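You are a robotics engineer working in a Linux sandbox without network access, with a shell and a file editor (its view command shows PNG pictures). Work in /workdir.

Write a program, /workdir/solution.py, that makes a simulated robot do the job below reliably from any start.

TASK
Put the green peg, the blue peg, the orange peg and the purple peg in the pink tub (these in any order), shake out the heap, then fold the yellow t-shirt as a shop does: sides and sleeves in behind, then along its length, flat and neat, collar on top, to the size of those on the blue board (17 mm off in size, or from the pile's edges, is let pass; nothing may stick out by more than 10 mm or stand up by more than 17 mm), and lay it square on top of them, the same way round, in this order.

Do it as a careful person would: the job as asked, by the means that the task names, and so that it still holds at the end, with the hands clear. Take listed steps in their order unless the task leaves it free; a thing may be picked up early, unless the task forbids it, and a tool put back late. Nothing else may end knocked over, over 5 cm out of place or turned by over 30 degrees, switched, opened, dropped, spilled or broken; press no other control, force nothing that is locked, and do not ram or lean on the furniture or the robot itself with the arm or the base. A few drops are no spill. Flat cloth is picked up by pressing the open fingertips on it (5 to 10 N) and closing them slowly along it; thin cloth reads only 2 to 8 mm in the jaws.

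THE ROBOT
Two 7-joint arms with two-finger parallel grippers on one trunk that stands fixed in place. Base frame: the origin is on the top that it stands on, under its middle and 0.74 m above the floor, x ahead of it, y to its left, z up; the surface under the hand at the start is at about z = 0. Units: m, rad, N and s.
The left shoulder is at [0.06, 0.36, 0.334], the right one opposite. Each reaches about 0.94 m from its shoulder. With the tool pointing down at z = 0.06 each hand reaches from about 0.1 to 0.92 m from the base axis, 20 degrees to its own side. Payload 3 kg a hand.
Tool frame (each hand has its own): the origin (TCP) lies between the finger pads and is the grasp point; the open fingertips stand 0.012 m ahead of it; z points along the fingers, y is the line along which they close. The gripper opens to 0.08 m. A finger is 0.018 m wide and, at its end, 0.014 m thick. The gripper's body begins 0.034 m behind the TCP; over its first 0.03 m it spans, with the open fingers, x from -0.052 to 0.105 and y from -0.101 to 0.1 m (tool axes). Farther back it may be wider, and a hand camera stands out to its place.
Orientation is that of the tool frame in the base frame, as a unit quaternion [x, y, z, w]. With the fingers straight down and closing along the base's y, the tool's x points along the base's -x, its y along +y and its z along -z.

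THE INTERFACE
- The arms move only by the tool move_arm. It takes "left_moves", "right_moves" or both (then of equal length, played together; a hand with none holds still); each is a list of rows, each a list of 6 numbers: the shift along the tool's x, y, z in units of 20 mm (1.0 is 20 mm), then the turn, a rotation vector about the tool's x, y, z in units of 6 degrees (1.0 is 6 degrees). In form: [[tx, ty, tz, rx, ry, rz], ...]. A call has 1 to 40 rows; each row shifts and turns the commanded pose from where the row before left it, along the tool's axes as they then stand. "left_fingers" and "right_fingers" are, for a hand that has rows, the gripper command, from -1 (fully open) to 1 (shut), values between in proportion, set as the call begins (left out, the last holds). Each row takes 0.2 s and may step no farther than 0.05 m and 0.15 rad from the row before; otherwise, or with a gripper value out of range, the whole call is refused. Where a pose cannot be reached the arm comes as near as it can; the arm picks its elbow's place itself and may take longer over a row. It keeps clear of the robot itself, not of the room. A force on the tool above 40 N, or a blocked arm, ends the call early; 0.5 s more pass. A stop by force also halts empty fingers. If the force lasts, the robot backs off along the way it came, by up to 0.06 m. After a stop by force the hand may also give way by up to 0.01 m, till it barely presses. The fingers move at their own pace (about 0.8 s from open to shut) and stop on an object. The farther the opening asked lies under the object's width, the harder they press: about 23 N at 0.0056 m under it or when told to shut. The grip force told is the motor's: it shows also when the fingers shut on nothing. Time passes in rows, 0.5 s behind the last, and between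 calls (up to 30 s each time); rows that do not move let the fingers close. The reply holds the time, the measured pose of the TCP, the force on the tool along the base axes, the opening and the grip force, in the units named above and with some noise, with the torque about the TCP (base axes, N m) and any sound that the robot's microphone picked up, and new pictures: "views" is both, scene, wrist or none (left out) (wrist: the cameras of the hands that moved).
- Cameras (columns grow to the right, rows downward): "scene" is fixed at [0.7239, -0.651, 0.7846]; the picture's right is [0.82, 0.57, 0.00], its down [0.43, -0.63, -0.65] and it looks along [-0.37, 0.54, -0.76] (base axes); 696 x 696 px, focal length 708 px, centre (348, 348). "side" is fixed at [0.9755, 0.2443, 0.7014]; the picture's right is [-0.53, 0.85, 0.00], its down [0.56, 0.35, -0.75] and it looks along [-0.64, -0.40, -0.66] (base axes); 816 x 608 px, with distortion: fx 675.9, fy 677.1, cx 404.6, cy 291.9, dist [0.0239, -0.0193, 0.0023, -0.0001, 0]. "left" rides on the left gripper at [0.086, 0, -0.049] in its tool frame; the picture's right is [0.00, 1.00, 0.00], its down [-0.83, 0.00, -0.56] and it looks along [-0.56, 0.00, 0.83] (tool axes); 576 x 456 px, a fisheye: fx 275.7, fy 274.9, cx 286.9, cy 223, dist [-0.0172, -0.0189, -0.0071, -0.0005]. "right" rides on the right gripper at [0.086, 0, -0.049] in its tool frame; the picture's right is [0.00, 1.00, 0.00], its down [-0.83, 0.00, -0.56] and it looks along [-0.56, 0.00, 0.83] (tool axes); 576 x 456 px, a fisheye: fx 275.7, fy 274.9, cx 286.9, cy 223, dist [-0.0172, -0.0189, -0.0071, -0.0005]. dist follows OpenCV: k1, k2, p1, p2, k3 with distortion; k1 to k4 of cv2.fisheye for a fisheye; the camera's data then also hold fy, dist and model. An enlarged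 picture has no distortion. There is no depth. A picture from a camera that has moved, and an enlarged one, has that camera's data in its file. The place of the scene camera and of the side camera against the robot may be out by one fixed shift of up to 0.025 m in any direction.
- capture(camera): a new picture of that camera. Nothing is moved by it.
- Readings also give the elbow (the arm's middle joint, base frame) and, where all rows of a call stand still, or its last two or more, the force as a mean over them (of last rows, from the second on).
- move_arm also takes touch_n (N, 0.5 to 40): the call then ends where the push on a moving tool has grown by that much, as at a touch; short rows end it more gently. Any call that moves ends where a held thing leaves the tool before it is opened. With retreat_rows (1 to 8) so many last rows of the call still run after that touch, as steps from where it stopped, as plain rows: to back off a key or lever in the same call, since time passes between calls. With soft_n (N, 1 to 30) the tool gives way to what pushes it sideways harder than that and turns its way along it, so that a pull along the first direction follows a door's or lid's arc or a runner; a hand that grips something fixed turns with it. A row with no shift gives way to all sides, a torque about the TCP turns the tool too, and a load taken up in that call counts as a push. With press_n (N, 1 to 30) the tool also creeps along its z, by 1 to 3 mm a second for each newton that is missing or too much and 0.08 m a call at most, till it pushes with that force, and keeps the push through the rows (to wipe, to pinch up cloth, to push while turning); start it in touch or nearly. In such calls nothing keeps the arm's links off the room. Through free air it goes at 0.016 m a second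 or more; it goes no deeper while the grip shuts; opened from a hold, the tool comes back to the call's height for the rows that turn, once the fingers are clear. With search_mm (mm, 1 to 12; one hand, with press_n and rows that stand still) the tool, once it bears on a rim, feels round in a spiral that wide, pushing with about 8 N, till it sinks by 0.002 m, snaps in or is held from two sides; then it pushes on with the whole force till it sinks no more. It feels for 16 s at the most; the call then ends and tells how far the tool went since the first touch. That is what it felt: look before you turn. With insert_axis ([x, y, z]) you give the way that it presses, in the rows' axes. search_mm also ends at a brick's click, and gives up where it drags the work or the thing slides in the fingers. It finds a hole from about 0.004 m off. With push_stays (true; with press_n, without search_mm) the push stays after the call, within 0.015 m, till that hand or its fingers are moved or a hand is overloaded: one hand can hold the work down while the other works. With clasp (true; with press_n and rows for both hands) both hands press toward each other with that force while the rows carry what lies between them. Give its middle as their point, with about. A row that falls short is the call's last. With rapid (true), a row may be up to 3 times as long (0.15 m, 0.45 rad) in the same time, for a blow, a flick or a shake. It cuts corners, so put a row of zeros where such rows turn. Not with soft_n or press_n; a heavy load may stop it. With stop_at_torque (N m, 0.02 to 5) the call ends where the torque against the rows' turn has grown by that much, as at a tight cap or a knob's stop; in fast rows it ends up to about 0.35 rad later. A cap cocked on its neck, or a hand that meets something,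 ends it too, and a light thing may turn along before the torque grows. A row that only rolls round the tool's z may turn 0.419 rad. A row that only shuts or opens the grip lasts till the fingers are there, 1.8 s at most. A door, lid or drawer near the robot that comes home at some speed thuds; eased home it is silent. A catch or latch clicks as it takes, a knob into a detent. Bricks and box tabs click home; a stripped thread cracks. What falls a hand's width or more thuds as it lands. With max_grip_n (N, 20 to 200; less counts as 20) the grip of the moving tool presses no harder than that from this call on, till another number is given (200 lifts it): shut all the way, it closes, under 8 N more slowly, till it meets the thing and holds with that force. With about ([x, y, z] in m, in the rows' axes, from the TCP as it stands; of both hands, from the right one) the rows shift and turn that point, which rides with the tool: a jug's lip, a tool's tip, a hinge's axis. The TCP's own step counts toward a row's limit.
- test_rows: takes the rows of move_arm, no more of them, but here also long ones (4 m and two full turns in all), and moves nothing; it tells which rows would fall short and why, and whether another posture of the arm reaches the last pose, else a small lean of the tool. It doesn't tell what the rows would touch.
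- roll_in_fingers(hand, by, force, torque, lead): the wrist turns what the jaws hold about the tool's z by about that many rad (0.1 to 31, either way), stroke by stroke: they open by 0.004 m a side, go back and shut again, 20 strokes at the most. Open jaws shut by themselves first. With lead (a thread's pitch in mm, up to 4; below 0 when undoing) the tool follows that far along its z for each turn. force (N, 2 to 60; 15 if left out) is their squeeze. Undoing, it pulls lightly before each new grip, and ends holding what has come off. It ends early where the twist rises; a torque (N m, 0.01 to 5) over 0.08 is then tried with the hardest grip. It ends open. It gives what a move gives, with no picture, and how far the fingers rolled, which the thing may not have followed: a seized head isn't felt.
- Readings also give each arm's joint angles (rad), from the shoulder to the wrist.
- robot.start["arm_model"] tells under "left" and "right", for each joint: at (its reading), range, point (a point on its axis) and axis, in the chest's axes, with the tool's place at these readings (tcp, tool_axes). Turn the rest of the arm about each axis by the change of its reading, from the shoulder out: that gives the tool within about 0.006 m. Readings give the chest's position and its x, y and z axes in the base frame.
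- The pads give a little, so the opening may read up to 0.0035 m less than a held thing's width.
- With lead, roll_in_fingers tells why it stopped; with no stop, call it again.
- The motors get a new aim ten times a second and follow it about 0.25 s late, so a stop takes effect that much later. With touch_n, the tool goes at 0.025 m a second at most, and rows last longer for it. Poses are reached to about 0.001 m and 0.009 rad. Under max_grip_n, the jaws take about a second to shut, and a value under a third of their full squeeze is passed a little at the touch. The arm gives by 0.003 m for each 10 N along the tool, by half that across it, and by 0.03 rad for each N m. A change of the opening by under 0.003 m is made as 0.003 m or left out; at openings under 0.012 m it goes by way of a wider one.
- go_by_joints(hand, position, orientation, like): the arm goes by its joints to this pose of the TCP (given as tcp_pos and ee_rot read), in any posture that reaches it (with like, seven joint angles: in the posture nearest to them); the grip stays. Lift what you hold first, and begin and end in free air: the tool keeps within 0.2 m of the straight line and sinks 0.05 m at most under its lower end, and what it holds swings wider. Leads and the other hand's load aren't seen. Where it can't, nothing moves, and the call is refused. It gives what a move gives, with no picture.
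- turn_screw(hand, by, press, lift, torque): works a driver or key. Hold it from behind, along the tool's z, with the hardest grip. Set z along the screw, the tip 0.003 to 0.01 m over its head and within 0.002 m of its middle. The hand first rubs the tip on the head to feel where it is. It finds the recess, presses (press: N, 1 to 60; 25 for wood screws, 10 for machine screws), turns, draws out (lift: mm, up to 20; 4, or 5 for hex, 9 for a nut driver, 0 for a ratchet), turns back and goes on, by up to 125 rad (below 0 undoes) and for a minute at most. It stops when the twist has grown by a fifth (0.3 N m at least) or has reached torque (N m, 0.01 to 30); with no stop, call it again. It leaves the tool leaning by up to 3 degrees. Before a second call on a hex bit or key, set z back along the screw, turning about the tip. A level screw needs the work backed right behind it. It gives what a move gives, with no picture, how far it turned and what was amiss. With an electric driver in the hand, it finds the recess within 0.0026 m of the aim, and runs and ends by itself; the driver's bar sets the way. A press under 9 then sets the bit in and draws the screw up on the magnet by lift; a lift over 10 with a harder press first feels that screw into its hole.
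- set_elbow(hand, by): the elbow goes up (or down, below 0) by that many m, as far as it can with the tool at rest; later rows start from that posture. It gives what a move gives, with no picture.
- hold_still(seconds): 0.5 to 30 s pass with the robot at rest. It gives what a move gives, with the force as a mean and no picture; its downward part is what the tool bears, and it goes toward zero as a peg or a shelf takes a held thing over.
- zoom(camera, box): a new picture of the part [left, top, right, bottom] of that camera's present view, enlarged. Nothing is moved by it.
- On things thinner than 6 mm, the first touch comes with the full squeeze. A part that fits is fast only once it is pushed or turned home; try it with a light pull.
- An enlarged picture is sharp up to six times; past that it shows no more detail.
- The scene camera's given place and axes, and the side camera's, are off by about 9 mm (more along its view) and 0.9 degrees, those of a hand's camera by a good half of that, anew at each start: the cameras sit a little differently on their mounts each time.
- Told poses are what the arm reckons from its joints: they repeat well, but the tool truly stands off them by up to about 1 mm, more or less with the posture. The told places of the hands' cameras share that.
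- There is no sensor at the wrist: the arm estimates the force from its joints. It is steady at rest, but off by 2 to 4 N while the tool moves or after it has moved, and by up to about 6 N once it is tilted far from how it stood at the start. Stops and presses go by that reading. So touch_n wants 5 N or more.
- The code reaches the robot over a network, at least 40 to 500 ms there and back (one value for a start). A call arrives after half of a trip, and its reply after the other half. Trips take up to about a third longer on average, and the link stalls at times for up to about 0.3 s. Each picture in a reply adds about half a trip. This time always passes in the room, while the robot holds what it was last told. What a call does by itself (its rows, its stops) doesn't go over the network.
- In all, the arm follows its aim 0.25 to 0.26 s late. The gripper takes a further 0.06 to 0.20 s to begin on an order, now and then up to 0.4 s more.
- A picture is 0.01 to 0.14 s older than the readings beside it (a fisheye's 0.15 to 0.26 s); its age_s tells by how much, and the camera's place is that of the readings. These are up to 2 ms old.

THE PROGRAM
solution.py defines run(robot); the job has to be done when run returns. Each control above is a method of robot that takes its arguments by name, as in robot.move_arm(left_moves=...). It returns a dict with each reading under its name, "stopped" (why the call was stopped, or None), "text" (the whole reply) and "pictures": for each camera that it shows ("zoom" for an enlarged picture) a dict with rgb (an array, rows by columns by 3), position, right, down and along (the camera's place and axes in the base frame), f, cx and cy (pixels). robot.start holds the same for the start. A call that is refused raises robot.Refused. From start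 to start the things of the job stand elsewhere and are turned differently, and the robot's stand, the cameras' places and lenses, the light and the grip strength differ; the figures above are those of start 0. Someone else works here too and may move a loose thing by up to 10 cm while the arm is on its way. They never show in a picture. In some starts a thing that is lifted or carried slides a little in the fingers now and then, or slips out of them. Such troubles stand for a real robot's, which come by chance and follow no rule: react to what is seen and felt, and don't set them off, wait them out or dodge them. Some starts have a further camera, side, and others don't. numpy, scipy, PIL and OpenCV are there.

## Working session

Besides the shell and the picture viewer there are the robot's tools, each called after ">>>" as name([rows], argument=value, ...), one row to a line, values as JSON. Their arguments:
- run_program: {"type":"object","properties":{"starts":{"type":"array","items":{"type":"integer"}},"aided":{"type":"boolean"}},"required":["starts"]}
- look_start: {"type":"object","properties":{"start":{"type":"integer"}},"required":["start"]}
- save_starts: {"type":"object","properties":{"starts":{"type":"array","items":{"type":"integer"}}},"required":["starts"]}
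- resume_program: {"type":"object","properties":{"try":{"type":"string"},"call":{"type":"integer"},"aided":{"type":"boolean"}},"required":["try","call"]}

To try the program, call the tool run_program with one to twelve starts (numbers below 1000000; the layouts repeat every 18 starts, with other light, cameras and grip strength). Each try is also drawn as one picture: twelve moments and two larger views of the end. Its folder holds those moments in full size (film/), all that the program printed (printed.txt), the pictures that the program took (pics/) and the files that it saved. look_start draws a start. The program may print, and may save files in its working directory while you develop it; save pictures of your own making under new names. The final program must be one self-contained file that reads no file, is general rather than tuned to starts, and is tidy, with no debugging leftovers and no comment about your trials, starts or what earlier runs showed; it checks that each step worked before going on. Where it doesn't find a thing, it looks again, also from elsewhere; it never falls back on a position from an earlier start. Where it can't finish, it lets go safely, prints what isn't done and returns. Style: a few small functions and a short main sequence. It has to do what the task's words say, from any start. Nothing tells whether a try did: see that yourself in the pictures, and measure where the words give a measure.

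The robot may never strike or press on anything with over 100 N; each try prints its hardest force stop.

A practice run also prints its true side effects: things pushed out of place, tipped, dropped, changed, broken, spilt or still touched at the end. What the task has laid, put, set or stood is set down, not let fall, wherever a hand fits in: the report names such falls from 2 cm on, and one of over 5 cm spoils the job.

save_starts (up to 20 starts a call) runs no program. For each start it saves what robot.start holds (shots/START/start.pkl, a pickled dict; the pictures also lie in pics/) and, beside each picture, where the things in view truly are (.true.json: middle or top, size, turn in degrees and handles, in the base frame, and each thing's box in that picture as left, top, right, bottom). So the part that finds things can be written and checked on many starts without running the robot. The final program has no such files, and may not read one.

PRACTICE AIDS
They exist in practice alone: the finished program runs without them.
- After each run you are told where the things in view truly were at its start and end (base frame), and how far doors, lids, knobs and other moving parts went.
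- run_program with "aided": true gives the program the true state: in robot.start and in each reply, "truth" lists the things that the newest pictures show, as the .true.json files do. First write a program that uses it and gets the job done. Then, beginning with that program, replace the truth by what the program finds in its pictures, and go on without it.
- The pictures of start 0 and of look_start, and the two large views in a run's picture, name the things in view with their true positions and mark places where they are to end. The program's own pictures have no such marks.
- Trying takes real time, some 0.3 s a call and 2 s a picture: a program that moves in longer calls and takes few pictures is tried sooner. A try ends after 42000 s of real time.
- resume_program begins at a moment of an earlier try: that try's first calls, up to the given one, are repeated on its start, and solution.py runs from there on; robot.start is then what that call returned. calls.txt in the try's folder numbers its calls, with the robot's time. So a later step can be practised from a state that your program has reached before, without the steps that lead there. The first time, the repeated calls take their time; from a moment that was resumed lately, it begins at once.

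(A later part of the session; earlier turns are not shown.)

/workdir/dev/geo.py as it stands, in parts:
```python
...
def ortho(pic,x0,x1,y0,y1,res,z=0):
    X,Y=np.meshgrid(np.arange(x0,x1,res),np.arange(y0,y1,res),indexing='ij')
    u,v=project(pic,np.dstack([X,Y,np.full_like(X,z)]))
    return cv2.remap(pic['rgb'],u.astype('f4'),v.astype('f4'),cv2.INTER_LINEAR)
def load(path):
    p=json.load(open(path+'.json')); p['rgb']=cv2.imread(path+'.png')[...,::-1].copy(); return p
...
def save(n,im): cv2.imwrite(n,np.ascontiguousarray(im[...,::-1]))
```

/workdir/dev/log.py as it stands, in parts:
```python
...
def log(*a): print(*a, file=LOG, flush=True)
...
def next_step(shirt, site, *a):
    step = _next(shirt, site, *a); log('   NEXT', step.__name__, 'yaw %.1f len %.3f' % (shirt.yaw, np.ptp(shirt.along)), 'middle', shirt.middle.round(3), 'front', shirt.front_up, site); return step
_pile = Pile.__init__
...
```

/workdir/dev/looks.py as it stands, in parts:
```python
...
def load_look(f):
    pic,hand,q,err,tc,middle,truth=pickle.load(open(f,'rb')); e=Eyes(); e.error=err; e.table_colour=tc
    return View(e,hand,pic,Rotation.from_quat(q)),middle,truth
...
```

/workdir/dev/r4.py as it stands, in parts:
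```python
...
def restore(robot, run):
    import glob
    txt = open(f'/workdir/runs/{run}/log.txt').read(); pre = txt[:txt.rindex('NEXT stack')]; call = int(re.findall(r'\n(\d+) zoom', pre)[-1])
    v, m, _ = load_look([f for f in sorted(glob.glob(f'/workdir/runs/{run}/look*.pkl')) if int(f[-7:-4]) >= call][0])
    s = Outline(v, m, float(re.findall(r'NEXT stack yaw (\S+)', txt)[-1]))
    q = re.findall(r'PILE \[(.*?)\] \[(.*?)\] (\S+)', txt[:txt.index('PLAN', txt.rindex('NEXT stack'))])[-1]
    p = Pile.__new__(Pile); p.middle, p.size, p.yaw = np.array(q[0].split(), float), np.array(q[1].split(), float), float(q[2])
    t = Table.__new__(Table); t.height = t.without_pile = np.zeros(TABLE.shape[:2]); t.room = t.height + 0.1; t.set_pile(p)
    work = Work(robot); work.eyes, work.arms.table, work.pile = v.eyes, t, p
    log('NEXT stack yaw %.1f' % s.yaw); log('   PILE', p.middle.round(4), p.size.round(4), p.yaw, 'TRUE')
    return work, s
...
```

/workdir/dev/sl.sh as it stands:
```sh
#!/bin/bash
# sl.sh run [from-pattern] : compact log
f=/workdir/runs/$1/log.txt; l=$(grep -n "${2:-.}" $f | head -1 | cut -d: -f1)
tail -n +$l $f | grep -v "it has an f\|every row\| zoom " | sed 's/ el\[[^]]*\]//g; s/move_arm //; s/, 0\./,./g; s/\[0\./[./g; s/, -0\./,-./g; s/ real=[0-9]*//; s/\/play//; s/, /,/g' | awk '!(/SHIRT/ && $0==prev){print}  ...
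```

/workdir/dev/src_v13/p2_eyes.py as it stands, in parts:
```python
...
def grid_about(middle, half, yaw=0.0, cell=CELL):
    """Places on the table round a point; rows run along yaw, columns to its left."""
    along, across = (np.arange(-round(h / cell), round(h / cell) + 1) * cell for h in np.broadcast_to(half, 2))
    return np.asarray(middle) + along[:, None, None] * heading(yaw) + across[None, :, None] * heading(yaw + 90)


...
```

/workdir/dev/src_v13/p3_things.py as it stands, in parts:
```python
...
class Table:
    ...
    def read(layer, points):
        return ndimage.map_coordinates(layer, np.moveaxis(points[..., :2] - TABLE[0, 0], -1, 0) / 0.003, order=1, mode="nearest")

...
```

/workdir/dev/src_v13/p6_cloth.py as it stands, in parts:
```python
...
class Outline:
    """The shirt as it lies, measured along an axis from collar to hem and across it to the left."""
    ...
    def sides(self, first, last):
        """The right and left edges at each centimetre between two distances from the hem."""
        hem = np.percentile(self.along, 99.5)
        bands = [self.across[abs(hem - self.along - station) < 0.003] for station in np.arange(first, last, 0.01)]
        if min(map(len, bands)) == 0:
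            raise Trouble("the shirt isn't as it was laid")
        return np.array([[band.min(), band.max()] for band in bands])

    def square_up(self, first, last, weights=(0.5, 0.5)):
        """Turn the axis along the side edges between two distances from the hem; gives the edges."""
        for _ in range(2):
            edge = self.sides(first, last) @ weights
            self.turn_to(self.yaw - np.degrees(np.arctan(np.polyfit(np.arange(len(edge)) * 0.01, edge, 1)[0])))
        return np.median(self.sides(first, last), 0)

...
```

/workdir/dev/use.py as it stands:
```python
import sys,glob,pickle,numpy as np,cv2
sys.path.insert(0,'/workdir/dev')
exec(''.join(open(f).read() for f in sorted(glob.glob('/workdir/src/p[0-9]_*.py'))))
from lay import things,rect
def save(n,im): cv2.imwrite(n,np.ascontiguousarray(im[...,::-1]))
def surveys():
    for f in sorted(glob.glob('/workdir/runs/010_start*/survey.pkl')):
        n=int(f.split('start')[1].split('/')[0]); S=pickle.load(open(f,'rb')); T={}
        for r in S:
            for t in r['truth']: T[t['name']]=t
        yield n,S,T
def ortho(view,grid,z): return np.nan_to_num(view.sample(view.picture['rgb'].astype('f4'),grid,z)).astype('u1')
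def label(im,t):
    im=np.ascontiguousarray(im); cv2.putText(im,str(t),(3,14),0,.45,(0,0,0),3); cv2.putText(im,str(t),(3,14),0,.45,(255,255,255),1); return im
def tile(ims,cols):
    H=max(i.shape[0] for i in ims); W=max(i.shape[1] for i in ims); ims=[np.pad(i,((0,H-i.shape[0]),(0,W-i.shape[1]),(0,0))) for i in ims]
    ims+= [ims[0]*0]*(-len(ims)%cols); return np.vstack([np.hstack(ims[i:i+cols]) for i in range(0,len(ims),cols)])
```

View /workdir/dev/v/a.jpg

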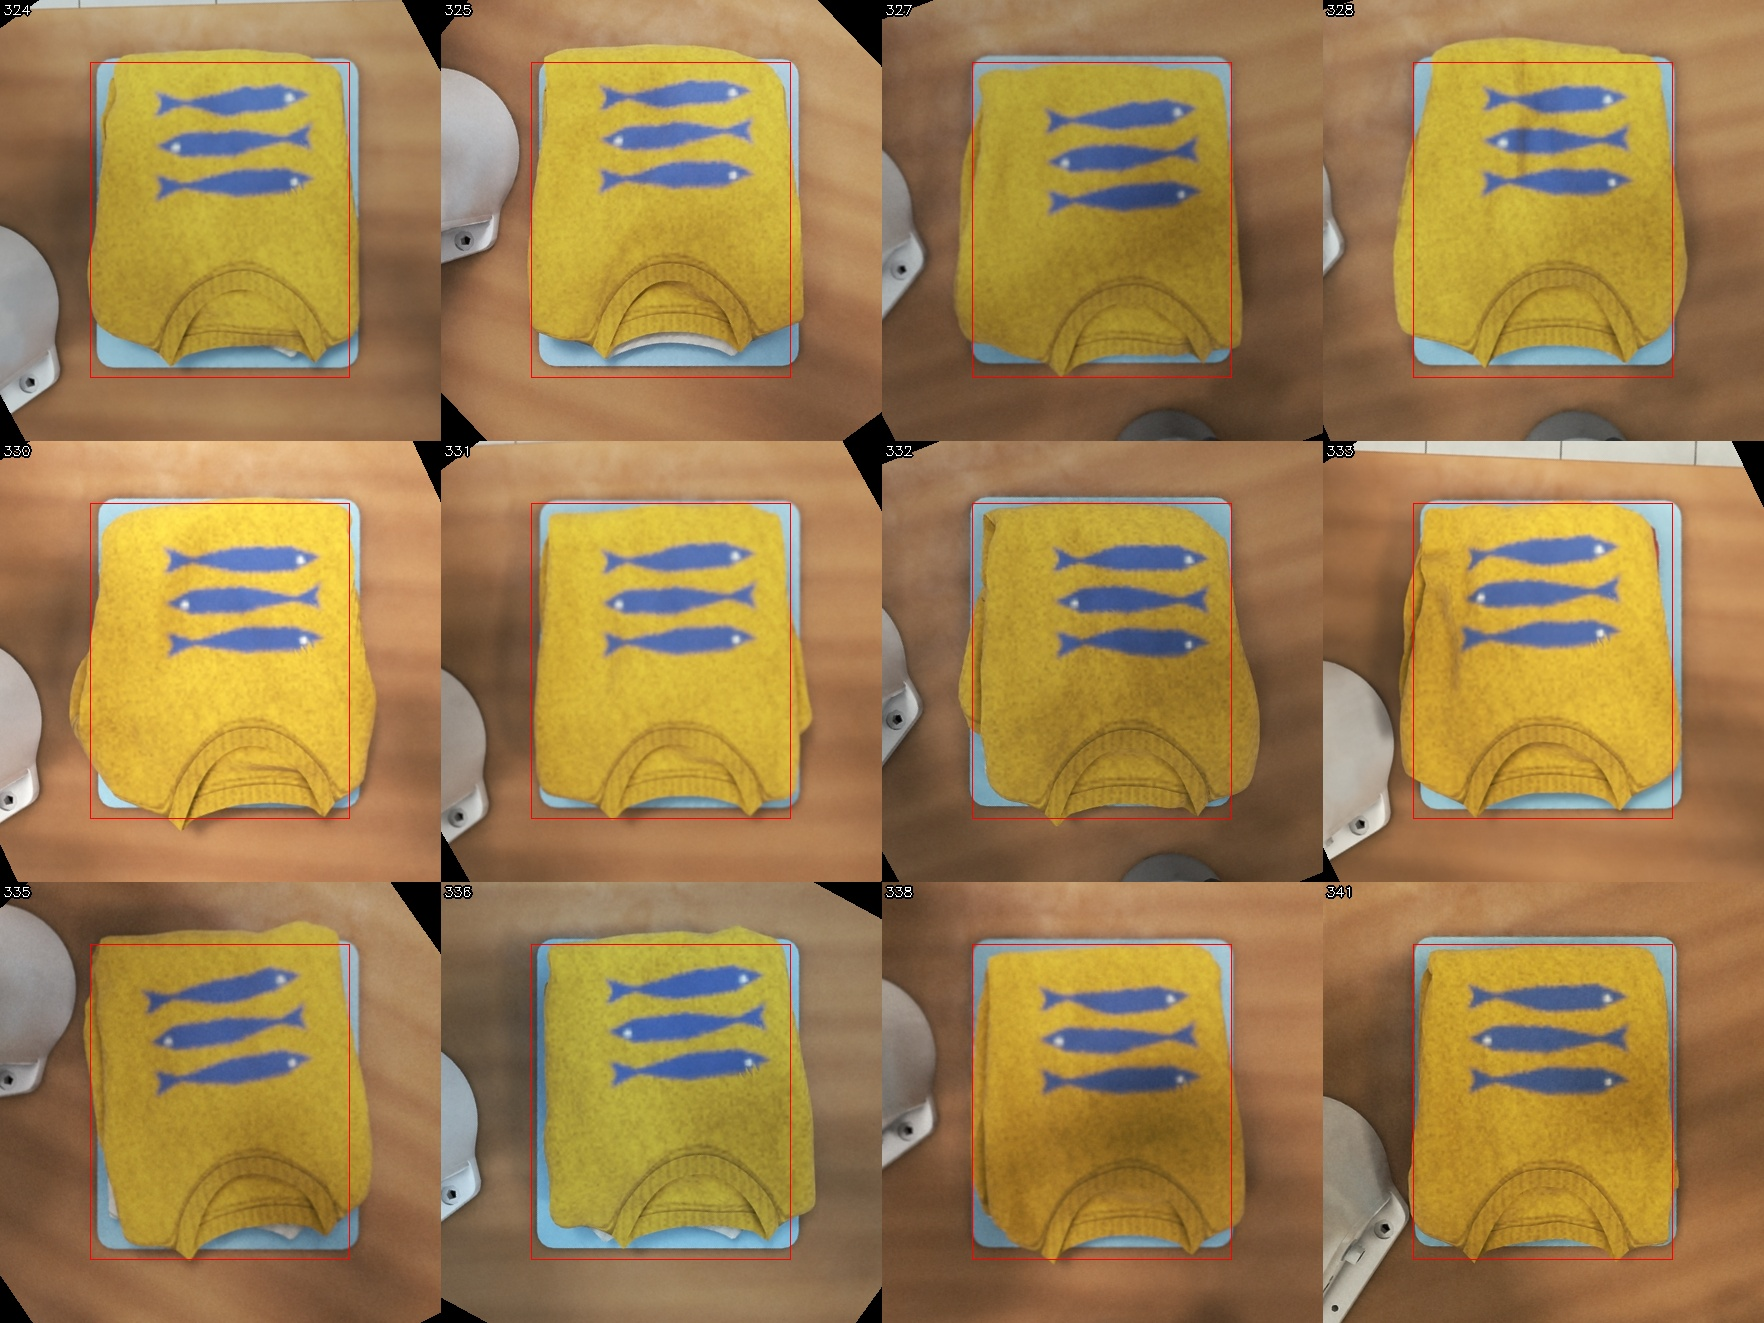

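```bash
cd /workdir/dev; export OMP_NUM_THREADS=1; cat t_cr.py; cat looks.py; cat t_plan.py; bash sl.sh 033_start330 | tail -50 | cut -c1-260
```

```text
from use import *
import re
def crease(q,y,q0,y0,side):
    f=lambda q,y:Rotation.from_euler('z',-y,degrees=True)*rotation(q); r=f(q,y)*f(q0,y0).inv(); d=r.apply([0,side,0]); n=r.apply([1,0,0]); up=np.cross([1,0,0],d)*side; up/=norm(up)
    return np.degrees(np.arcsin(-d[2])),np.degrees(np.arctan2(d[0],d[1]*side)),np.degrees(np.arctan2(-n[2],n[0]))
if __name__=='__main__':
  for run in sys.argv[1:]:
    txt=open(f'/workdir/runs/{run}/log.txt').read(); t=txt[txt.rindex('NEXT stack'):]
    m=re.search(r'PLAN (#\d+ lack \S+ cost \S+).*\n\s+left (.*)\n\s+right (.*)',t); L,R=np.array(eval(m[2])),np.array(eval(m[3]))
    p=re.findall(r'PILE \[(.*?)\] \[(.*?)\] (\S+)',t[:m.start()])[-1]; c,y=np.array(p[0].split(),float),float(p[2]); sy=wrap(L[1,3]+90)
    print(run[-3:],'L',' '.join('%3d/%3d/%3d |'%crease(q,y if i>7 else sy if i<8 else y,L[1],sy,1) for i,q in enumerate(L) if i in (6,7,9,10,11,12,13,14)))
    print('    R',' '.join('%3d/%3d/%3d |'%crease(q,y if i>7 else sy,R[4],sy,-1) for i,q in enumerate(R) if i in (6,7,9,10,11,12,13,14)))
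from use import *
def load_look(f):
    pic,hand,q,err,tc,middle,truth=pickle.load(open(f,'rb')); e=Eyes(); e.error=err; e.table_colour=tc
    return View(e,hand,pic,Rotation.from_quat(q)),middle,truth
def looks(run): return [load_look(f) for f in sorted(glob.glob(f'/workdir/runs/{run}/look*.pkl'))]
from use import *
from t_d2 import tau,rel
import re
for run in sys.argv[1:]:
    txt=open(f'/workdir/runs/{run}/log.txt').read(); t=txt[txt.rindex('NEXT stack'):]
    m=re.search(r'PLAN (#\d+ lack \S+ cost \S+).*\n\s+left (.*)\n\s+right (.*)',t); L,R=np.array(eval(m[2])),np.array(eval(m[3]))
    p=re.findall(r'PILE \[(.*?)\] \[(.*?)\] (\S+)',t[:m.start()])[-1]; c,y=np.array(p[0].split(),float),float(p[2]); sy=wrap(L[1,3]+90); ax=heading(np.array([y,y+90]))
    print(run,m[1],'base',((SHOULDER['left'][:2]-c)@ax.T).round(3),'yaw',y,re.findall(r"short by [\d.]+ m|every row",t[:m.start()]))
    print('   L p0 %d'%rel(L[1],sy,1)[1],' '.join('%d(%d/%d/%d)'%(tau(q,y,L[1],sy,1),*rel(q,y,1)[:3]) for q in L[9:16]))
    print('   R'+rel(R[4],sy,-1)[3],'%d'%rel(R[4],sy,-1)[1],' '.join('%d(%d/%d/%d)'%(tau(q,y,R[4],sy,-1),*rel(q,y,-1)[:3]) for q in R[9:16]))
    print('   gaps',re.findall(r'stack/(?:nip/shut|follow|lay_down/follow)/play.*',t[:t.index('pat/follow')]).__len__(),[re.findall(r'\| ([lr])\d+ .*? (g[\d.]+ [\d.]+)',l) for l in t.split('\n') if re.search('nip/shut|stack/follow|lay_down',l)])
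88 test_rows plan_logged/approach/ready/shortfall t=None 
   PLAN #1 lack 0.000 cost 1 cpu 0.0
       left [[.563,.081,.1,-131,0,0],[.563,.081,.012,-131,0,0],[.551,.091,.06,-131,0,0],[.462,.169,.16,-131,0,0],[.537,.104,.06,-131,0,0],[.563,.081,.026,-131,0,-25],[.596,.052,.026,-131,0,-25],[.596,.052,.12,-131,0,0]]
       right [[.301,-.22,.1,46,14,-5],[.301,-.22,.012,49,7,0],[.289,-.21,.06,49,12,-4],[.2,-.132,.16,48,17,20],[.275,-.198,.06,49,13,-4],[.301,-.22,.026,48,4,22],[.335,-.25,.026,49,2,24],[.335,-.25,.12,49,6,3]]
89 pinch/nip/follow t=245.5  | l6 [.5631,.0806,.0151] [-131,0,0] F[.2,-.3,2.8] g0.0496 0.0 | r6 [.3006,-.221,.0155] [49,7,0] F[-0.9,-.9,2.6] g0.0496 0.3
90 pinch/nip/shut t=249.2  | l3 [.5633,.0804,.015] [-131,0,0] F[-1.9,-.9,3.2] g0.0035 21.7 | r3 [.3011,-.2206,.0153] [49,7,0] F[-0.9,-1.4,4.3] g0.0038 21.5
91 fold_second_side/lay_down/follow t=253.6  | l14 [.5616,.0826,.0237] [-131,0,-25] F[-3.5,-1.5,.2] g0.0035 21.8 | r14 [.3001,-.2202,.0252] [49,4,22] F[.1,-.7,-.6] g0.0038 21.4
92 fold_second_side/lay_down/follow t=257.4  | l12 [.598,.0502,.1195] [-131,0,-1] F[.3,.4,-1.9] g0.0165 0.0 | r12 [.3352,-.2503,.1199] [49,6,3] F[-0.9,-1.6,-.9] g0.0157 0.0
93 look/go/travel t=262.1  | l20 [.2968,.6603,.316] [0,0,0] F[.5,.0,-.1] g0.0165 0.1 | r20 [.4641,.0122,.4218] [43,22,0] F[-0.5,-2.0,.2] g0.0157 0.0
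95 go_by_joints see_shirt/look_saved/look/untwist t=265.8  right [.3808,-.579,.32] [-0.476,-.48,-.115,2.583,-.061,1.035,-.812]
   NEXT stack yaw 48.3 len 0.454 middle [ 0.373 -0.024] front True Site(hem=array([.554,.108]),yaw=45,middle=array([ 0.39843651,-.04756349]))
96 look/go/travel t=271.9  | l23 [.3,.6602,.3198] [0,0,0] F[-0.6,-.4,-1.1] g0.0165 0.1 | r23 [.353,.2106,.343] [-19,22,0] F[.4,-.6,-1.1] g0.0157 0.0
98 go_by_joints see_pile/look_saved/look/untwist t=276.4  right [.3795,-.5805,.3199] [-0.48,-.482,-.117,2.585,-.063,1.035,-.812]
   PILE [.2659 0.2424] [.228 0.19 ] 46.4 TRUE None
99 ready/go/travel t=284.7  | l24 [.34,-.0012,.0997] [-42,37,0] F[-2.0,-.4,-.7] g0.0554 0.2 | r24 [.5237,-.1646,.1597] [138,-30,0] F[-1.2,-.9,.2] g0.0548 0.0
100 test_rows plan_logged/approach/ready/shortfall t=None 
   PLAN #1 lack 0.000 cost 15 cpu 2.2
       left [[.34,-.001,.1,-42,37,0],[.34,-.001,.012,-42,43,0],[.34,-.001,.022,-42,-9,0],[.34,-.001,.022,-42,-12,0],[.34,-.001,.022,-42,-15,0],[.34,-.001,.06,-42,-8,0],[.34,-.001,.2,-42,9,0],[.329,.015,.308,-42,10,-15],[.246,.122,.308,-45,10,-22],[.163,.228,.3
       right [[.524,-.164,.16,138,-30,0],[.524,-.164,.16,138,-42,0],[.524,-.164,.16,138,-31,0],[.426,-.078,.1,138,-27,0],[.426,-.078,.012,138,-24,0],[.426,-.078,.06,138,-32,0],[.426,-.078,.2,138,-60,0],[.434,-.085,.303,138,-60,0],[.345,.015,.303,136,-60,0],[.2
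101 stack/nip/follow t=286.7  | l6 [.3409,-.0012,.0191] [-42,43,0] F[-2.5,1.2,12.1] g0.0554 0.1
102 stack/nip/shut t=290.3  | l3 [.3411,-.0021,.0193] [-42,43,0] F[-1.5,-3.7,7.7] g0.0052 22.1
103 fold_shirt/stack/follow t=293.1  | l10 [.3385,.0008,.0213] [-41,-11,0] F[-0.7,1.4,5.3] g0.0049 21.0 | r10 [.4255,-.0785,.1002] [138,-27,0] F[-0.2,-.3,.9] g0.0548 0.0
104 stack/nip/follow t=295.1  | r6 [.4276,-.0774,.017] [138,-24,0] F[-0.6,.4,2.9] g0.0548 0.0
105 stack/nip/shut t=298.7  | r3 [.4278,-.0777,.0169] [138,-24,0] F[1.6,-.5,5.6] g0.0055 22.2
106 fold_shirt/stack/follow t=304.5  | l25 [.1645,.2276,.3051] [-56,14,-26] F[1.9,-5.0,-2.5] g0.0046 19.7 | r25 [.2524,.1147,.3023] [133,-60,0] F[-1.7,2.2,-1.3] g0.0055 21.4
107 stack/lay_down/follow t=308.2  | l14 [.2921,.3406,.0818] [-43,22,-28] F[-0.7,-1.8,-.9] g0.0046 20.2 | r14 [.3831,.2388,.0813] [132,-45,24] F[-0.9,-1.4,.7] g0.0052 21.5
108 stack/lay_down/follow t=311.1  | l10 [.321,.3674,.1725] [-43,21,-28] F[-1.5,-1.8,-.1] g0.0197 0.0 | r10 [.4095,.2646,.1697] [132,-44,24] F[-1.1,-3.0,.0] g0.0203 0.0
109 ready/go/travel t=316.1  | l13 [.2998,.6609,.3187] [0,0,0] F[-0.2,-.8,-.2] g0.08 0.1 | r13 [.3107,.1932,.1504] [136,0,0] F[.4,-.1,-1.6] g0.08 0.1
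110 test_rows plan_logged/approach/ready/shortfall t=None 
       ['right hand would fall short: row 14 (row 14: the arm would meet the other arm; short by 0.022 m and 0.0 rad; no clear posture reaches the last pose from here; it does with the tool turned by [.175,.192,.0] rad about the base axes)']
111 ready/go/travel t=317.9  | l5 [.3011,.6603,.3209] [0,0,0] F[.3,-1.6,.7] g0.08 0.1 | r5 [.3101,.1935,.1493] [136,0,0] F[-0.6,-.3,-1.1] g0.08 0.1
112 test_rows plan_logged/approach/ready/shortfall t=None 
       ['right hand would fall short: row 14 (row 14: the arm would meet the other arm; short by 0.02 m and 0.0 rad; another posture of the arm reaches the last pose)']
113 ready/go/travel t=319.7  | l5 [.2998,.6597,.32] [0,0,0] F[-0.2,-1.5,.6] g0.08 0.1 | r5 [.31,.1933,.1501] [136,0,0] F[-0.1,-.5,-.9] g0.08 0.0
114 test_rows plan_logged/approach/ready/shortfall t=None 
       ['right hand would fall short: row 14 (row 14: the arm would meet the other arm; short by 0.024 m and 0.0 rad; another posture of the arm reaches the last pose)']
115 ready/go/travel t=325.4  | l25 [.2997,.6597,.3197] [0,0,0] F[.2,-1.0,-.3] g0.08 0.1 | r25 [.31,.193,.1501] [-43,1,-1] F[-1.5,-.4,-1.5] g0.08 0.1
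116 test_rows plan_logged/approach/ready/shortfall t=None 
       ['right hand would fall short: row 36 (row 36: the arm would meet the other arm; short by 0.024 m and 0.035 rad; no clear posture reaches the last pose from here; it does with the tool turned by [-0.035,.262,.017] rad about the base axes)']
117 ready/go/travel t=327.3  | l5 [.2997,.6596,.3204] [0,0,0] F[-0.4,-.4,-.5] g0.08 0.0 | r5 [.31,.193,.1502] [-43,1,0] F[-1.4,-.4,-1.5] g0.08 0.2
118 test_rows plan_logged/approach/ready/shortfall t=None 
       ['right hand would fall short: row 34 (row 34: the arm would meet the other arm; short by 0.044 m and 0.07 rad; no clear posture reaches the last pose from here; it does with the tool turned by [.157,.209,.017] rad about the base axes)']
119 ready/go/travel t=332.7  | l23 [.3085,.1929,.1513] [-44,5,0] F[-1.9,-.8,.0] g0.08 0.0 | r23 [.3823,-.5793,.3215] [15,0,0] F[.0,.0,-.8] g0.08 0.0
120 test_rows plan_logged/approach/ready/shortfall t=None 
   PLAN #6 lack 0.000 cost 145 cpu 0.1
       left [[.31,.193,.15,-44,5,0],[.31,.193,.112,-43,6,0],[.31,.193,.07,-44,4,0],[.31,.193,.07,-44,4,0],[.31,.193,.112,-43,6,1],[.278,.224,.112,-43,17,0],[.278,.224,.07,-44,16,0],[.278,.224,.07,-44,16,0],[.278,.224,.112,-43,18,2],[.246,.254,.112,-42,29,0],[.
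121 pat/follow t=342.6  | l40 [.3123,.2605,.1143] [-43,13,-2] F[-1.1,-1.0,.4] g0.08 0.1
122 pat/follow t=347.5  | l21 [.2497,.32,.1525] [-42,38,-1] F[-0.5,-1.0,-2.3] g0.08 0.0
123 look/go/travel t=352.7  | l23 [.2995,.6606,.3198] [0,0,0] F[-0.2,-.5,.7] g0.08 0.0 | r23 [.3538,.213,.3441] [-19,22,0] F[-0.3,-2.2,-1.4] g0.08 0.0
125 go/travel t=358.4  | l23 [.2993,.6606,.3198] [0,0,0] F[-0.3,.3,-1.6] g0.08 0.1 | r23 [.3804,-.5804,.3178] [15,0,0] F[-0.8,-1.1,-.2] g0.08 0.0
```

```bash
cd /workdir/dev; export OMP_NUM_THREADS=1; cat > t_strip.py <<'E'
from looks import *
import re
# t_strip.py cols run...  the strip before the stack, and its edges by distance from the collar
def strip_look(run,name='stack'):
    txt=open(f'/workdir/runs/{run}/log.txt').read(); pre=txt[:txt.rindex('NEXT '+name)]; call=int(re.findall(r'\n(\d+) zoom',pre)[-1])
    m=re.search(r'yaw (\S+) len (\S+) middle \[(.*?)\]',txt[len(pre):]); f=[f for f in sorted(glob.glob(f'/workdir/runs/{run}/look*.pkl')) if int(f[-7:-4])>=call][0]
    return load_look(f)[0],np.array(m[3].split(),float),float(m[1])
if __name__=='__main__':
    ims=[]
    for run in sys.argv[2:]:
        v,c,y=strip_look(run); o=Outline(v,c,y); o.square_up(0.03,0.38); y=o.yaw; a,b=o.along-o.along.min(),o.across-np.median(o.sides(0.03,0.38).mean(1))
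        g=grid_about(c,[0.25,0.14],y,0.0009); im=np.ascontiguousarray(ortho(v,g,0.005)[::-1,::-1])
        print(run[-3:],'len %.3f'%a.max(),' '.join('%4d/%3d=%3d'%(*(e:=np.array([b[abs(a-u)<0.004].min(),b[abs(a-u)<0.004].max()])*1000),e[1]-e[0]) for u in (0.04,0.07,0.11,0.16,0.225,0.3,0.36,0.42)))
        ims.append(label(im,run[-3:]))
    save('v/a.jpg',tile(ims,int(sys.argv[1])))
E
R=$(ls ../runs | grep 033_); python3 t_strip.py 6 $R; python3 t_cr.py $R; python3 t_plan.py $R | grep -v "^   [LR]"
```

```text
324 len 0.451  -92/ 85=178  -88/ 85=174  -84/ 85=170  -85/ 84=170  -86/ 87=174  -86/ 89=176  -87/ 86=174  -86/ 87=174
325 len 0.454  -88/ 79=168  -87/ 82=170  -86/ 84=170  -85/ 85=170  -84/ 87=172  -84/ 86=170  -85/ 84=170  -88/ 83=172
327 len 0.447  -88/ 83=172  -86/ 85=172  -86/ 85=172  -87/ 86=174  -87/ 87=174  -88/ 85=174  -87/ 88=176  -91/ 96=188
328 len 0.454  -89/ 82=172  -87/ 86=174  -88/ 87=176  -87/ 86=174  -88/ 91=180  -88/ 89=178  -87/ 86=174  -86/ 83=170
330 len 0.456  -92/ 89=182  -90/ 87=178  -92/ 89=182  -88/ 89=178  -90/ 91=182  -90/ 91=182  -90/ 89=180  -89/ 88=178
331 len 0.447  -88/ 87=176  -86/ 87=174  -87/ 86=174  -83/ 86=170  -86/ 83=170  -83/ 84=168  -83/ 84=168  -88/ 85=174
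332 len 0.450  -93/ 88=182  -92/ 87=180  -89/ 88=178  -88/ 89=178  -90/ 91=182  -90/ 93=184  -90/ 90=180  -93/ 86=180
333 len 0.451  -91/ 85=176  -90/ 85=176  -88/ 86=174  -86/ 86=172  -82/ 83=166  -85/ 88=174  -91/ 90=182  -96/ 86=182
335 len 0.448  -90/ 87=178  -90/ 87=178  -88/ 87=176  -87/ 86=174  -85/ 86=172  -84/ 85=170  -85/ 84=170  -87/ 84=172
336 len 0.445  -90/ 91=182  -88/ 91=180  -89/ 86=176  -87/ 86=174  -86/ 87=174  -87/ 88=176  -88/ 87=176  -91/ 89=180
338 len 0.447  -93/ 84=178  -90/ 81=172  -87/ 84=172  -85/ 84=170  -85/ 86=172  -85/ 86=172  -87/ 84=172  -89/ 82=172
341 len 0.451  -90/ 83=174  -89/ 82=172  -87/ 84=172  -85/ 84=170  -84/ 87=172  -88/ 90=178  -88/ 89=178  -95/ 82=178
324 L  31/  0/  0 |  30/-11/ 14 |  23/ -4/ 32 |  23/ -3/ 32 |  22/-20/ 36 |  20/-16/ 26 |  17/-16/ 25 |  18/-22/ 26 |
    R  35/  0/  0 |  35/  0/  0 |  35/ -3/  0 |  35/ -3/  0 |  35/ -3/  0 |  29/  1/  6 |  24/  3/ 11 |  22/  4/ 16 |
325 L  32/  0/  0 |  30/ 11/-14 |  26/ 24/-27 |  26/ 24/-27 |  25/ 27/-31 |   3/ 38/-39 |   3/-12/  9 |   6/-23/ 29 |
    R  35/  0/  0 |  35/  0/  0 |  36/ -3/  0 |  36/ -3/  0 |  37/ -2/  0 |  49/  8/  5 |  54/ -5/  1 |  33/-10/  9 |
327 L  32/  0/  0 |  30/-11/ 14 |  26/-16/ 28 |  23/ -6/ 24 |  20/ -3/ 27 |  14/-15/ 30 |  15/-14/ 25 |  14/-16/ 24 |
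    R  69/  1/  0 |  69/  2/  0 |  69/  0/  0 |  69/  0/  0 |  69/  0/  0 |  64/  0/  2 |  60/  0/  6 |  54/  0/ 11 |
328 L  35/  0/  0 |  31/ 11/-13 |  32/ 16/-13 |  34/ 19/-16 |  28/ 31/-34 |  17/ 14/-15 |  16/ -5/  9 |  13/-18/ 24 |
    R  35/  0/  0 |  35/  0/  0 |  36/ -3/  0 |  36/ -3/  0 |  37/ -4/  0 |  36/  0/  4 |  45/  3/  4 |  35/  5/ 10 |
330 L  34/  0/  0 |  31/-11/ 14 |  24/ -6/ 25 |  24/ -3/ 23 |  22/-22/ 38 |  22/-14/ 23 |  18/-14/ 24 |  16/-20/ 26 |
    R  36/  0/  0 |  36/  0/  0 |  35/ -3/  0 |  35/ -3/  0 |  35/ -3/  0 |  29/  1/  6 |  24/  4/ 11 |  21/  5/ 17 |
331 L  30/  0/  0 |  29/-11/ 14 |  24/-15/ 30 |  23/-15/ 30 |  23/-18/ 31 |  19/-15/ 26 |  17/-15/ 25 |  17/-22/ 27 |
    R  35/  0/  0 |  35/  0/  0 |  35/ -3/  0 |  35/ -3/  0 |  35/ -3/  0 |  29/  0/  6 |  25/  3/ 11 |  22/  4/ 16 |
332 L  35/  0/  0 |  31/ 10/-12 |  29/ 21/-22 |  25/ 22/-27 |  21/ 28/-35 |  11/ 11/-13 |  15/ -2/  8 |  15/-17/ 25 |
    R  35/  0/  0 |  35/  0/  0 |  36/ -3/  0 |  36/ -3/  0 |  38/ -3/  0 |  42/  1/  3 |  49/  6/  5 |  34/  6/ 13 |
333 L  31/  0/  0 |  29/-11/ 14 |  22/ -2/ 39 |  23/ -3/ 40 |  21/-19/ 39 |  19/-15/ 26 |  18/-15/ 26 |  18/-20/ 26 |
    R  35/  0/  0 |  35/  0/  0 |  35/ -3/  0 |  35/ -3/  0 |  35/ -3/  0 |  29/  1/  6 |  25/  3/ 10 |  23/  3/ 15 |
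335 L  33/  0/  0 |  30/ 11/-14 |  25/ 27/-31 |  25/ 27/-32 |  22/ 30/-37 |  12/ 24/-27 |   6/ -1/  6 |  -3/-34/ 27 |
    R  49/  0/  0 |  49/  0/  0 |  50/ -4/  0 |  50/ -4/  0 |  50/ -5/  0 |  47/ -3/  0 |  54/-15/ -1 |  32/-19/ 24 |
336 L  32/  0/  0 |  30/-11/ 14 |  25/-14/ 25 |  23/ -9/ 27 |  20/ -6/ 27 |  16/-13/ 26 |  17/-16/ 25 |  17/-22/ 27 |
    R  37/  0/  0 |  37/  0/  0 |  36/ -3/  0 |  36/ -3/  0 |  36/ -3/  0 |  30/  1/  6 |  25/  3/ 11 |  23/  4/ 16 |
338 L  32/  0/  0 |  30/ 11/-14 |  33/ 21/-20 |  32/ 20/-19 |  25/ 24/-25 |   8/ 13/-11 |   8/ -7/  7 |  12/-19/ 26 |
    R  49/  0/  0 |  49/  0/  0 |  50/ -3/  0 |  50/ -3/  0 |  50/ -3/  0 |  52/  3/  2 |  54/  1/  2 |  35/  5/ 11 |
341 L  31/  0/  0 |  30/-11/ 14 |  22/ -1/ 40 |  23/ -2/ 42 |  21/-19/ 40 |  20/-15/ 27 |  17/-16/ 26 |  18/-21/ 26 |
    R  35/  0/  0 |  35/  0/  0 |  35/ -3/  0 |  35/ -3/  0 |  35/ -3/  0 |  29/  1/  6 |  25/  3/ 11 |  22/  3/ 16 |
033_start324 #1 lack 0.001 cost 29 base [-0.078  0.212] yaw 43.3 ['every row']
   gaps 7 [[('l', 'g0.0043 30.7')], [('l', 'g0.0052 28.5')], [('l', 'g0.0048 26.8'), ('r', 'g0.055 0.0')], [('r', 'g0.0055 26.7')], [('l', 'g0.0045 26.3'), ('r', 'g0.0053 26.5')], [('l', 'g0.0045 25.9'), ('r', 'g0.0052 26.0')], [('l', 'g0.0195 0.0'), ('r', 'g0.0202 0.0')]]
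033_start325 #1 lack 0.000 cost 44 base [0.054 0.198] yaw 61.4 ['every row']
   gaps 7 [[('l', 'g0.0056 31.7')], [('l', 'g0.0054 30.4'), ('r', 'g0.0548 0.0')], [('r', 'g0.0042 32.6')], [('r', 'g0.0046 29.0')], [('l', 'g0.0053 30.5'), ('r', 'g0.0046 28.7')], [('l', 'g0.005 28.8'), ('r', 'g0.0043 28.3')], [('l', 'g0.0199 0.0'), ('r', 'g0.0204 0.1')]]
033_start327 #2 lack 0.005 cost 110 base [-0.002  0.231] yaw 27.5 ['short by 0.021 m', 'every row']
   gaps 6 [[('l', 'g0.0062 22.0')], [('l', 'g0.0062 21.6'), ('r', 'g0.0547 0.0')], [('r', 'g0.0058 23.6')], [('l', 'g0.006 21.1'), ('r', 'g0.0053 21.4')], [('l', 'g0.006 20.9'), ('r', 'g0.0053 20.8')], [('l', 'g0.0199 0.0'), ('r', 'g0.0202 0.1')]]
033_start328 #1 lack 0.004 cost 15 base [0.013 0.249] yaw 30.0 ['every row']
   gaps 7 [[('l', 'g0.0061 16.8')], [('l', 'g0.0054 14.7'), ('r', 'g0.0554 0.0')], [('r', 'g0.0086 3.6')], [('r', 'g0.0086 3.3')], [('l', 'g0.005 14.1'), ('r', 'g0.0058 22.2')], [('l', 'g0.0043 24.0'), ('r', 'g0.0058 22.0')], [('l', 'g0.0194 0.1'), ('r', 'g0.0198 0.1')]]
033_start330 #1 lack 0.000 cost 15 base [-0.057  0.23 ] yaw 46.4 ['every row']
   gaps 6 [[('l', 'g0.0052 22.1')], [('l', 'g0.0049 21.0'), ('r', 'g0.0548 0.0')], [('r', 'g0.0055 22.2')], [('l', 'g0.0046 19.7'), ('r', 'g0.0055 21.4')], [('l', 'g0.0046 20.2'), ('r', 'g0.0052 21.5')], [('l', 'g0.0197 0.0'), ('r', 'g0.0203 0.0')]]
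033_start331 #1 lack 0.001 cost 21 base [-0.074  0.228] yaw 41.8 ['every row']
   gaps 6 [[('l', 'g0.0065 26.6')], [('l', 'g0.0062 27.0'), ('r', 'g0.0546 0.0')], [('r', 'g0.0056 25.4')], [('l', 'g0.0062 26.1'), ('r', 'g0.0053 24.8')], [('l', 'g0.0062 26.4'), ('r', 'g0.0053 24.5')], [('l', 'g0.0201 0.0'), ('r', 'g0.0205 0.0')]]
033_start332 #1 lack 0.006 cost 15 base [-0.009  0.235] yaw 25.6 ['every row']
   gaps 7 [[('l', 'g0.0067 19.7')], [('l', 'g0.0063 19.8'), ('r', 'g0.0548 0.1')], [('r', 'g0.0078 3.3')], [('r', 'g0.0078 3.3')], [('l', 'g0.0059 19.0'), ('r', 'g0.0052 24.8')], [('l', 'g0.0059 17.7'), ('r', 'g0.0048 25.0')], [('l', 'g0.02 0.1'), ('r', 'g0.02 0.2')]]
033_start333 #1 lack 0.001 cost 40 base [-0.077  0.202] yaw 47.1 ['every row']
   gaps 6 [[('l', 'g0.0065 32.6')], [('l', 'g0.0062 31.9'), ('r', 'g0.0547 0.1')], [('r', 'g0.0048 23.6')], [('l', 'g0.0058 21.6'), ('r', 'g0.0048 23.8')], [('l', 'g0.0055 20.9'), ('r', 'g0.0048 24.0')], [('l', 'g0.0204 0.1'), ('r', 'g0.0197 0.0')]]
033_start335 #1 lack 0.002 cost 51 base [0.095 0.2  ] yaw 69.9 ['every row']
   gaps 6 [[('l', 'g0.0059 25.1')], [('l', 'g0.0055 23.5'), ('r', 'g0.0554 0.0')], [('r', 'g0.0046 27.2')], [('l', 'g0.0053 23.2'), ('r', 'g0.0044 28.1')], [('l', 'g0.005 22.2'), ('r', 'g0.0044 27.5')], [('l', 'g0.0202 0.0'), ('r', 'g0.0204 0.0')]]
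033_start336 #1 lack 0.000 cost 24 base [-0.019  0.229] yaw 41.5 ['every row']
   gaps 6 [[('l', 'g0.0057 24.7')], [('l', 'g0.0055 23.8'), ('r', 'g0.0549 0.1')], [('r', 'g0.007 29.4')], [('l', 'g0.0055 23.4'), ('r', 'g0.0068 28.7')], [('l', 'g0.0055 23.2'), ('r', 'g0.0065 28.0')], [('l', 'g0.0203 0.0'), ('r', 'g0.0195 0.0')]]
033_start338 #1 lack 0.005 cost 43 base [0.035 0.211] yaw 42.6 ['every row']
   gaps 6 [[('l', 'g0.0072 26.0')], [('l', 'g0.0072 25.1'), ('r', 'g0.0548 0.0')], [('r', 'g0.0064 24.1')], [('l', 'g0.0068 25.0'), ('r', 'g0.006 24.3')], [('l', 'g0.0064 23.7'), ('r', 'g0.006 23.1')], [('l', 'g0.0196 0.1'), ('r', 'g0.02 0.1')]]
033_start341 #1 lack 0.000 cost 40 base [-0.073  0.202] yaw 22.2 ['every row']
   gaps 6 [[('l', 'g0.0067 23.4')], [('l', 'g0.0067 22.8'), ('r', 'g0.0547 0.1')], [('r', 'g0.0062 24.5')], [('l', 'g0.0062 28.3'), ('r', 'g0.0059 22.7')], [('l', 'g0.006 27.4'), ('r', 'g0.0057 22.5')], [('l', 'g0.0201 0.1'), ('r', 'g0.0197 0.0')]]
```

View /workdir/dev/v/a.jpg

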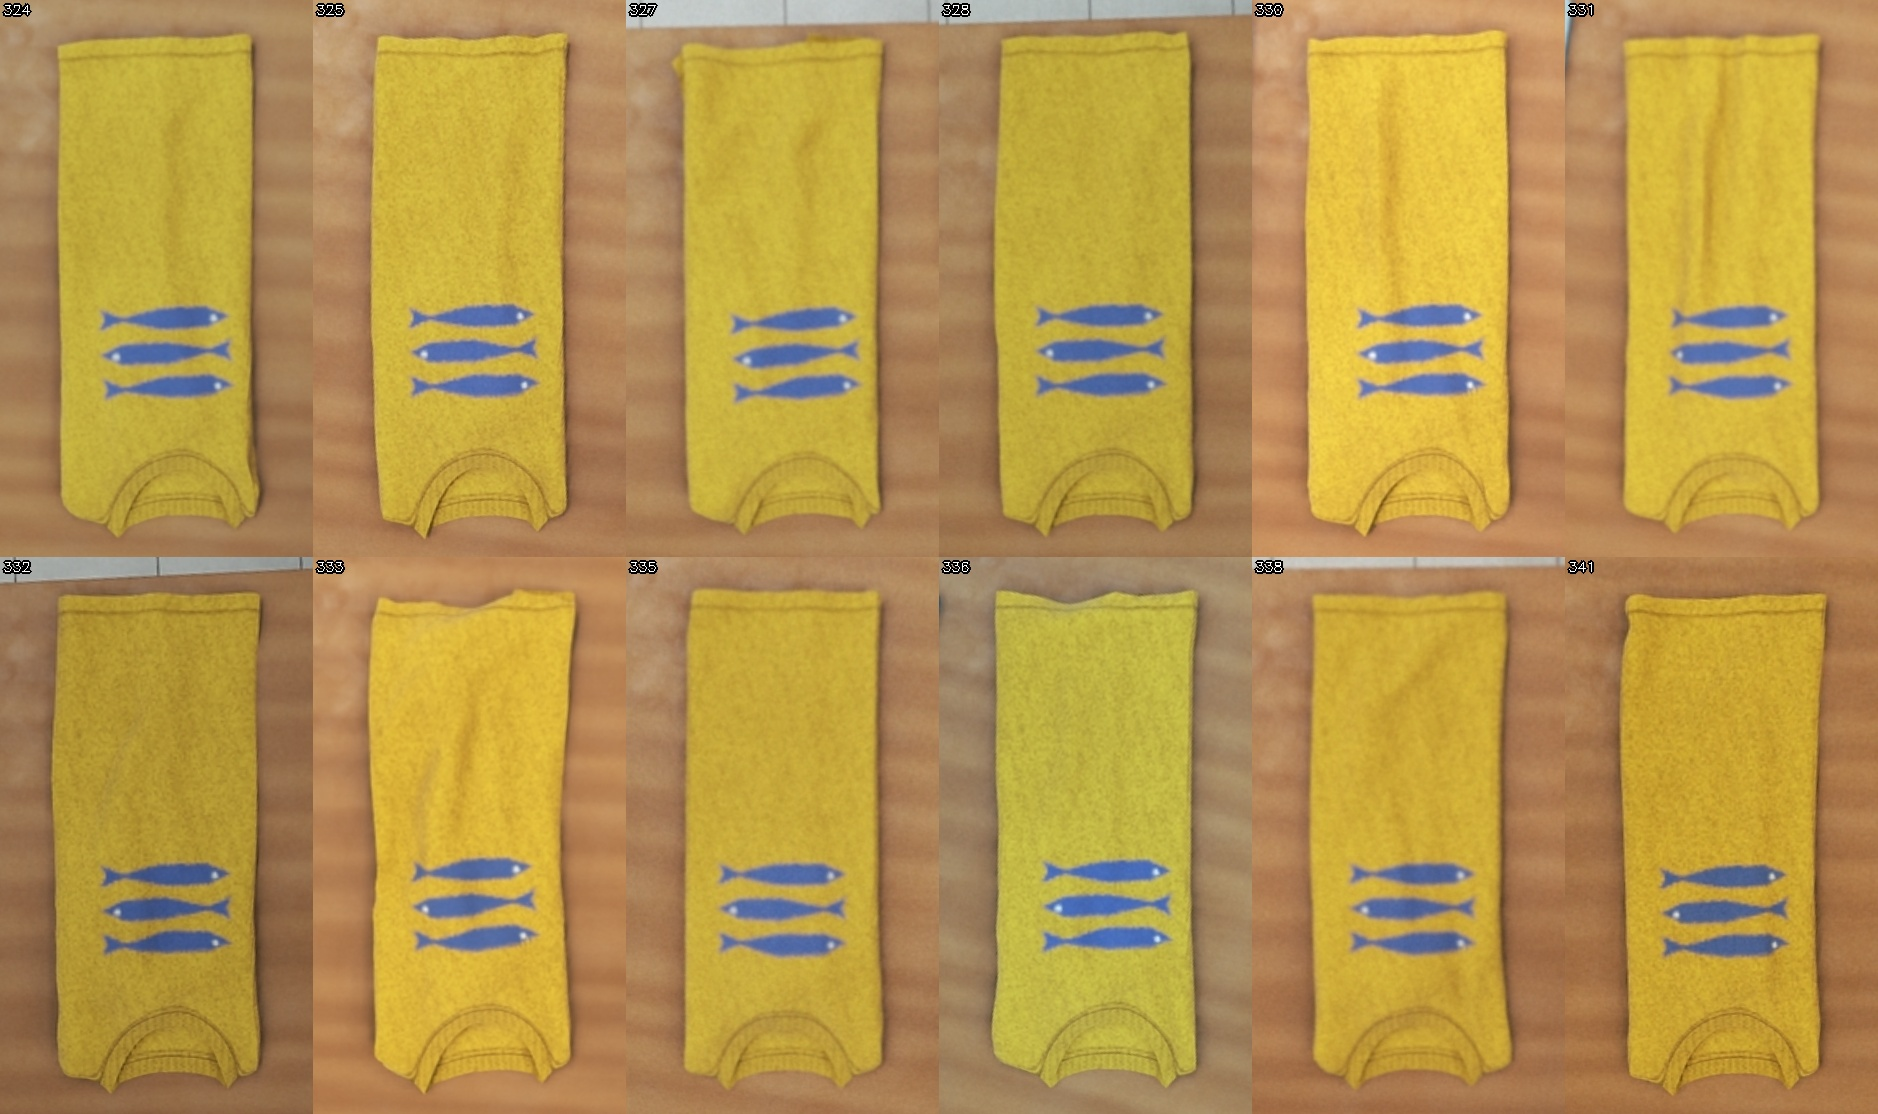

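```bash
cd /workdir; grep -h SHIRT runs/032*/log.txt | tail -2 | cut -c1-900; ls runs/032*; ls runs/033_start330/pics | tail -30; cat runs/033_start330/pics/$(ls runs/033_start330/pics | grep json | tail -1) | head -c 600; ls shots/0/pics; python3 -c "
import json
for t in json.load(open('shots/0/pics/000_scene.true.json')):
    if 'shirt' in str(t) or 'board' in str(t): print(t)
"
```

```text
      SHIRT {'centre': [0.18, 0.162, 0.066], 'corners': [[0.232, 0.272, 0.086], [0.046, 0.201, 0.071], [0.127, 0.033, 0.06], [0.298, 0.132, 0.081]], 'top_z': 0.092, 'own_corners': [[0.125, 0.069, 0.052], [0.079, 0.165, 0.064], [0.166, 0.133, 0.066], [0.135, 0.156, 0.064]], 'lies_open': 0.27, 'neck': [0.078, 0.119, 0.051]}
      SHIRT {'centre': [0.18, 0.162, 0.066], 'corners': [[0.232, 0.272, 0.086], [0.046, 0.201, 0.071], [0.127, 0.033, 0.06], [0.298, 0.132, 0.081]], 'top_z': 0.092, 'own_corners': [[0.125, 0.069, 0.052], [0.079, 0.165, 0.064], [0.166, 0.133, 0.066], [0.135, 0.156, 0.064]], 'lies_open': 0.27, 'neck': [0.078, 0.119, 0.051]}
calls.txt
film
film.png
log.txt
look021.pkl
pics
printed.txt
solution.py
134_scene.json
134_scene.png
136_right.json
136_right.png
136_scene.json
136_scene.png
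137_left.json
137_left.png
137_right.json
137_right.png
137_scene.json
137_scene.png
138_left.json
138_left.png
138_right.json
138_right.png
138_scene.json
138_scene.png
139_left.json
139_left.png
139_right.json
139_right.png
139_scene.json
139_scene.png
155_left.json
155_left.png
155_right.json
155_right.png
157_zoom.json
157_zoom.png
{"position": [0.2969, 0.234, 0.4227], "right": [0.3245, 0.9459, 0.0003], "down": [0.9245, -0.3173, 0.2114], "along": [0.2, -0.0683, -0.9774], "f": 459.8, "cx": 291.9, "cy": 477.8, "age_s": 0.221}000_left.json
000_left.png
000_left.true.json
000_right.json
000_right.png
000_right.true.json
000_scene.json
000_scene.png
000_scene.true.json
000_side.json
000_side.png
000_side.true.json
```

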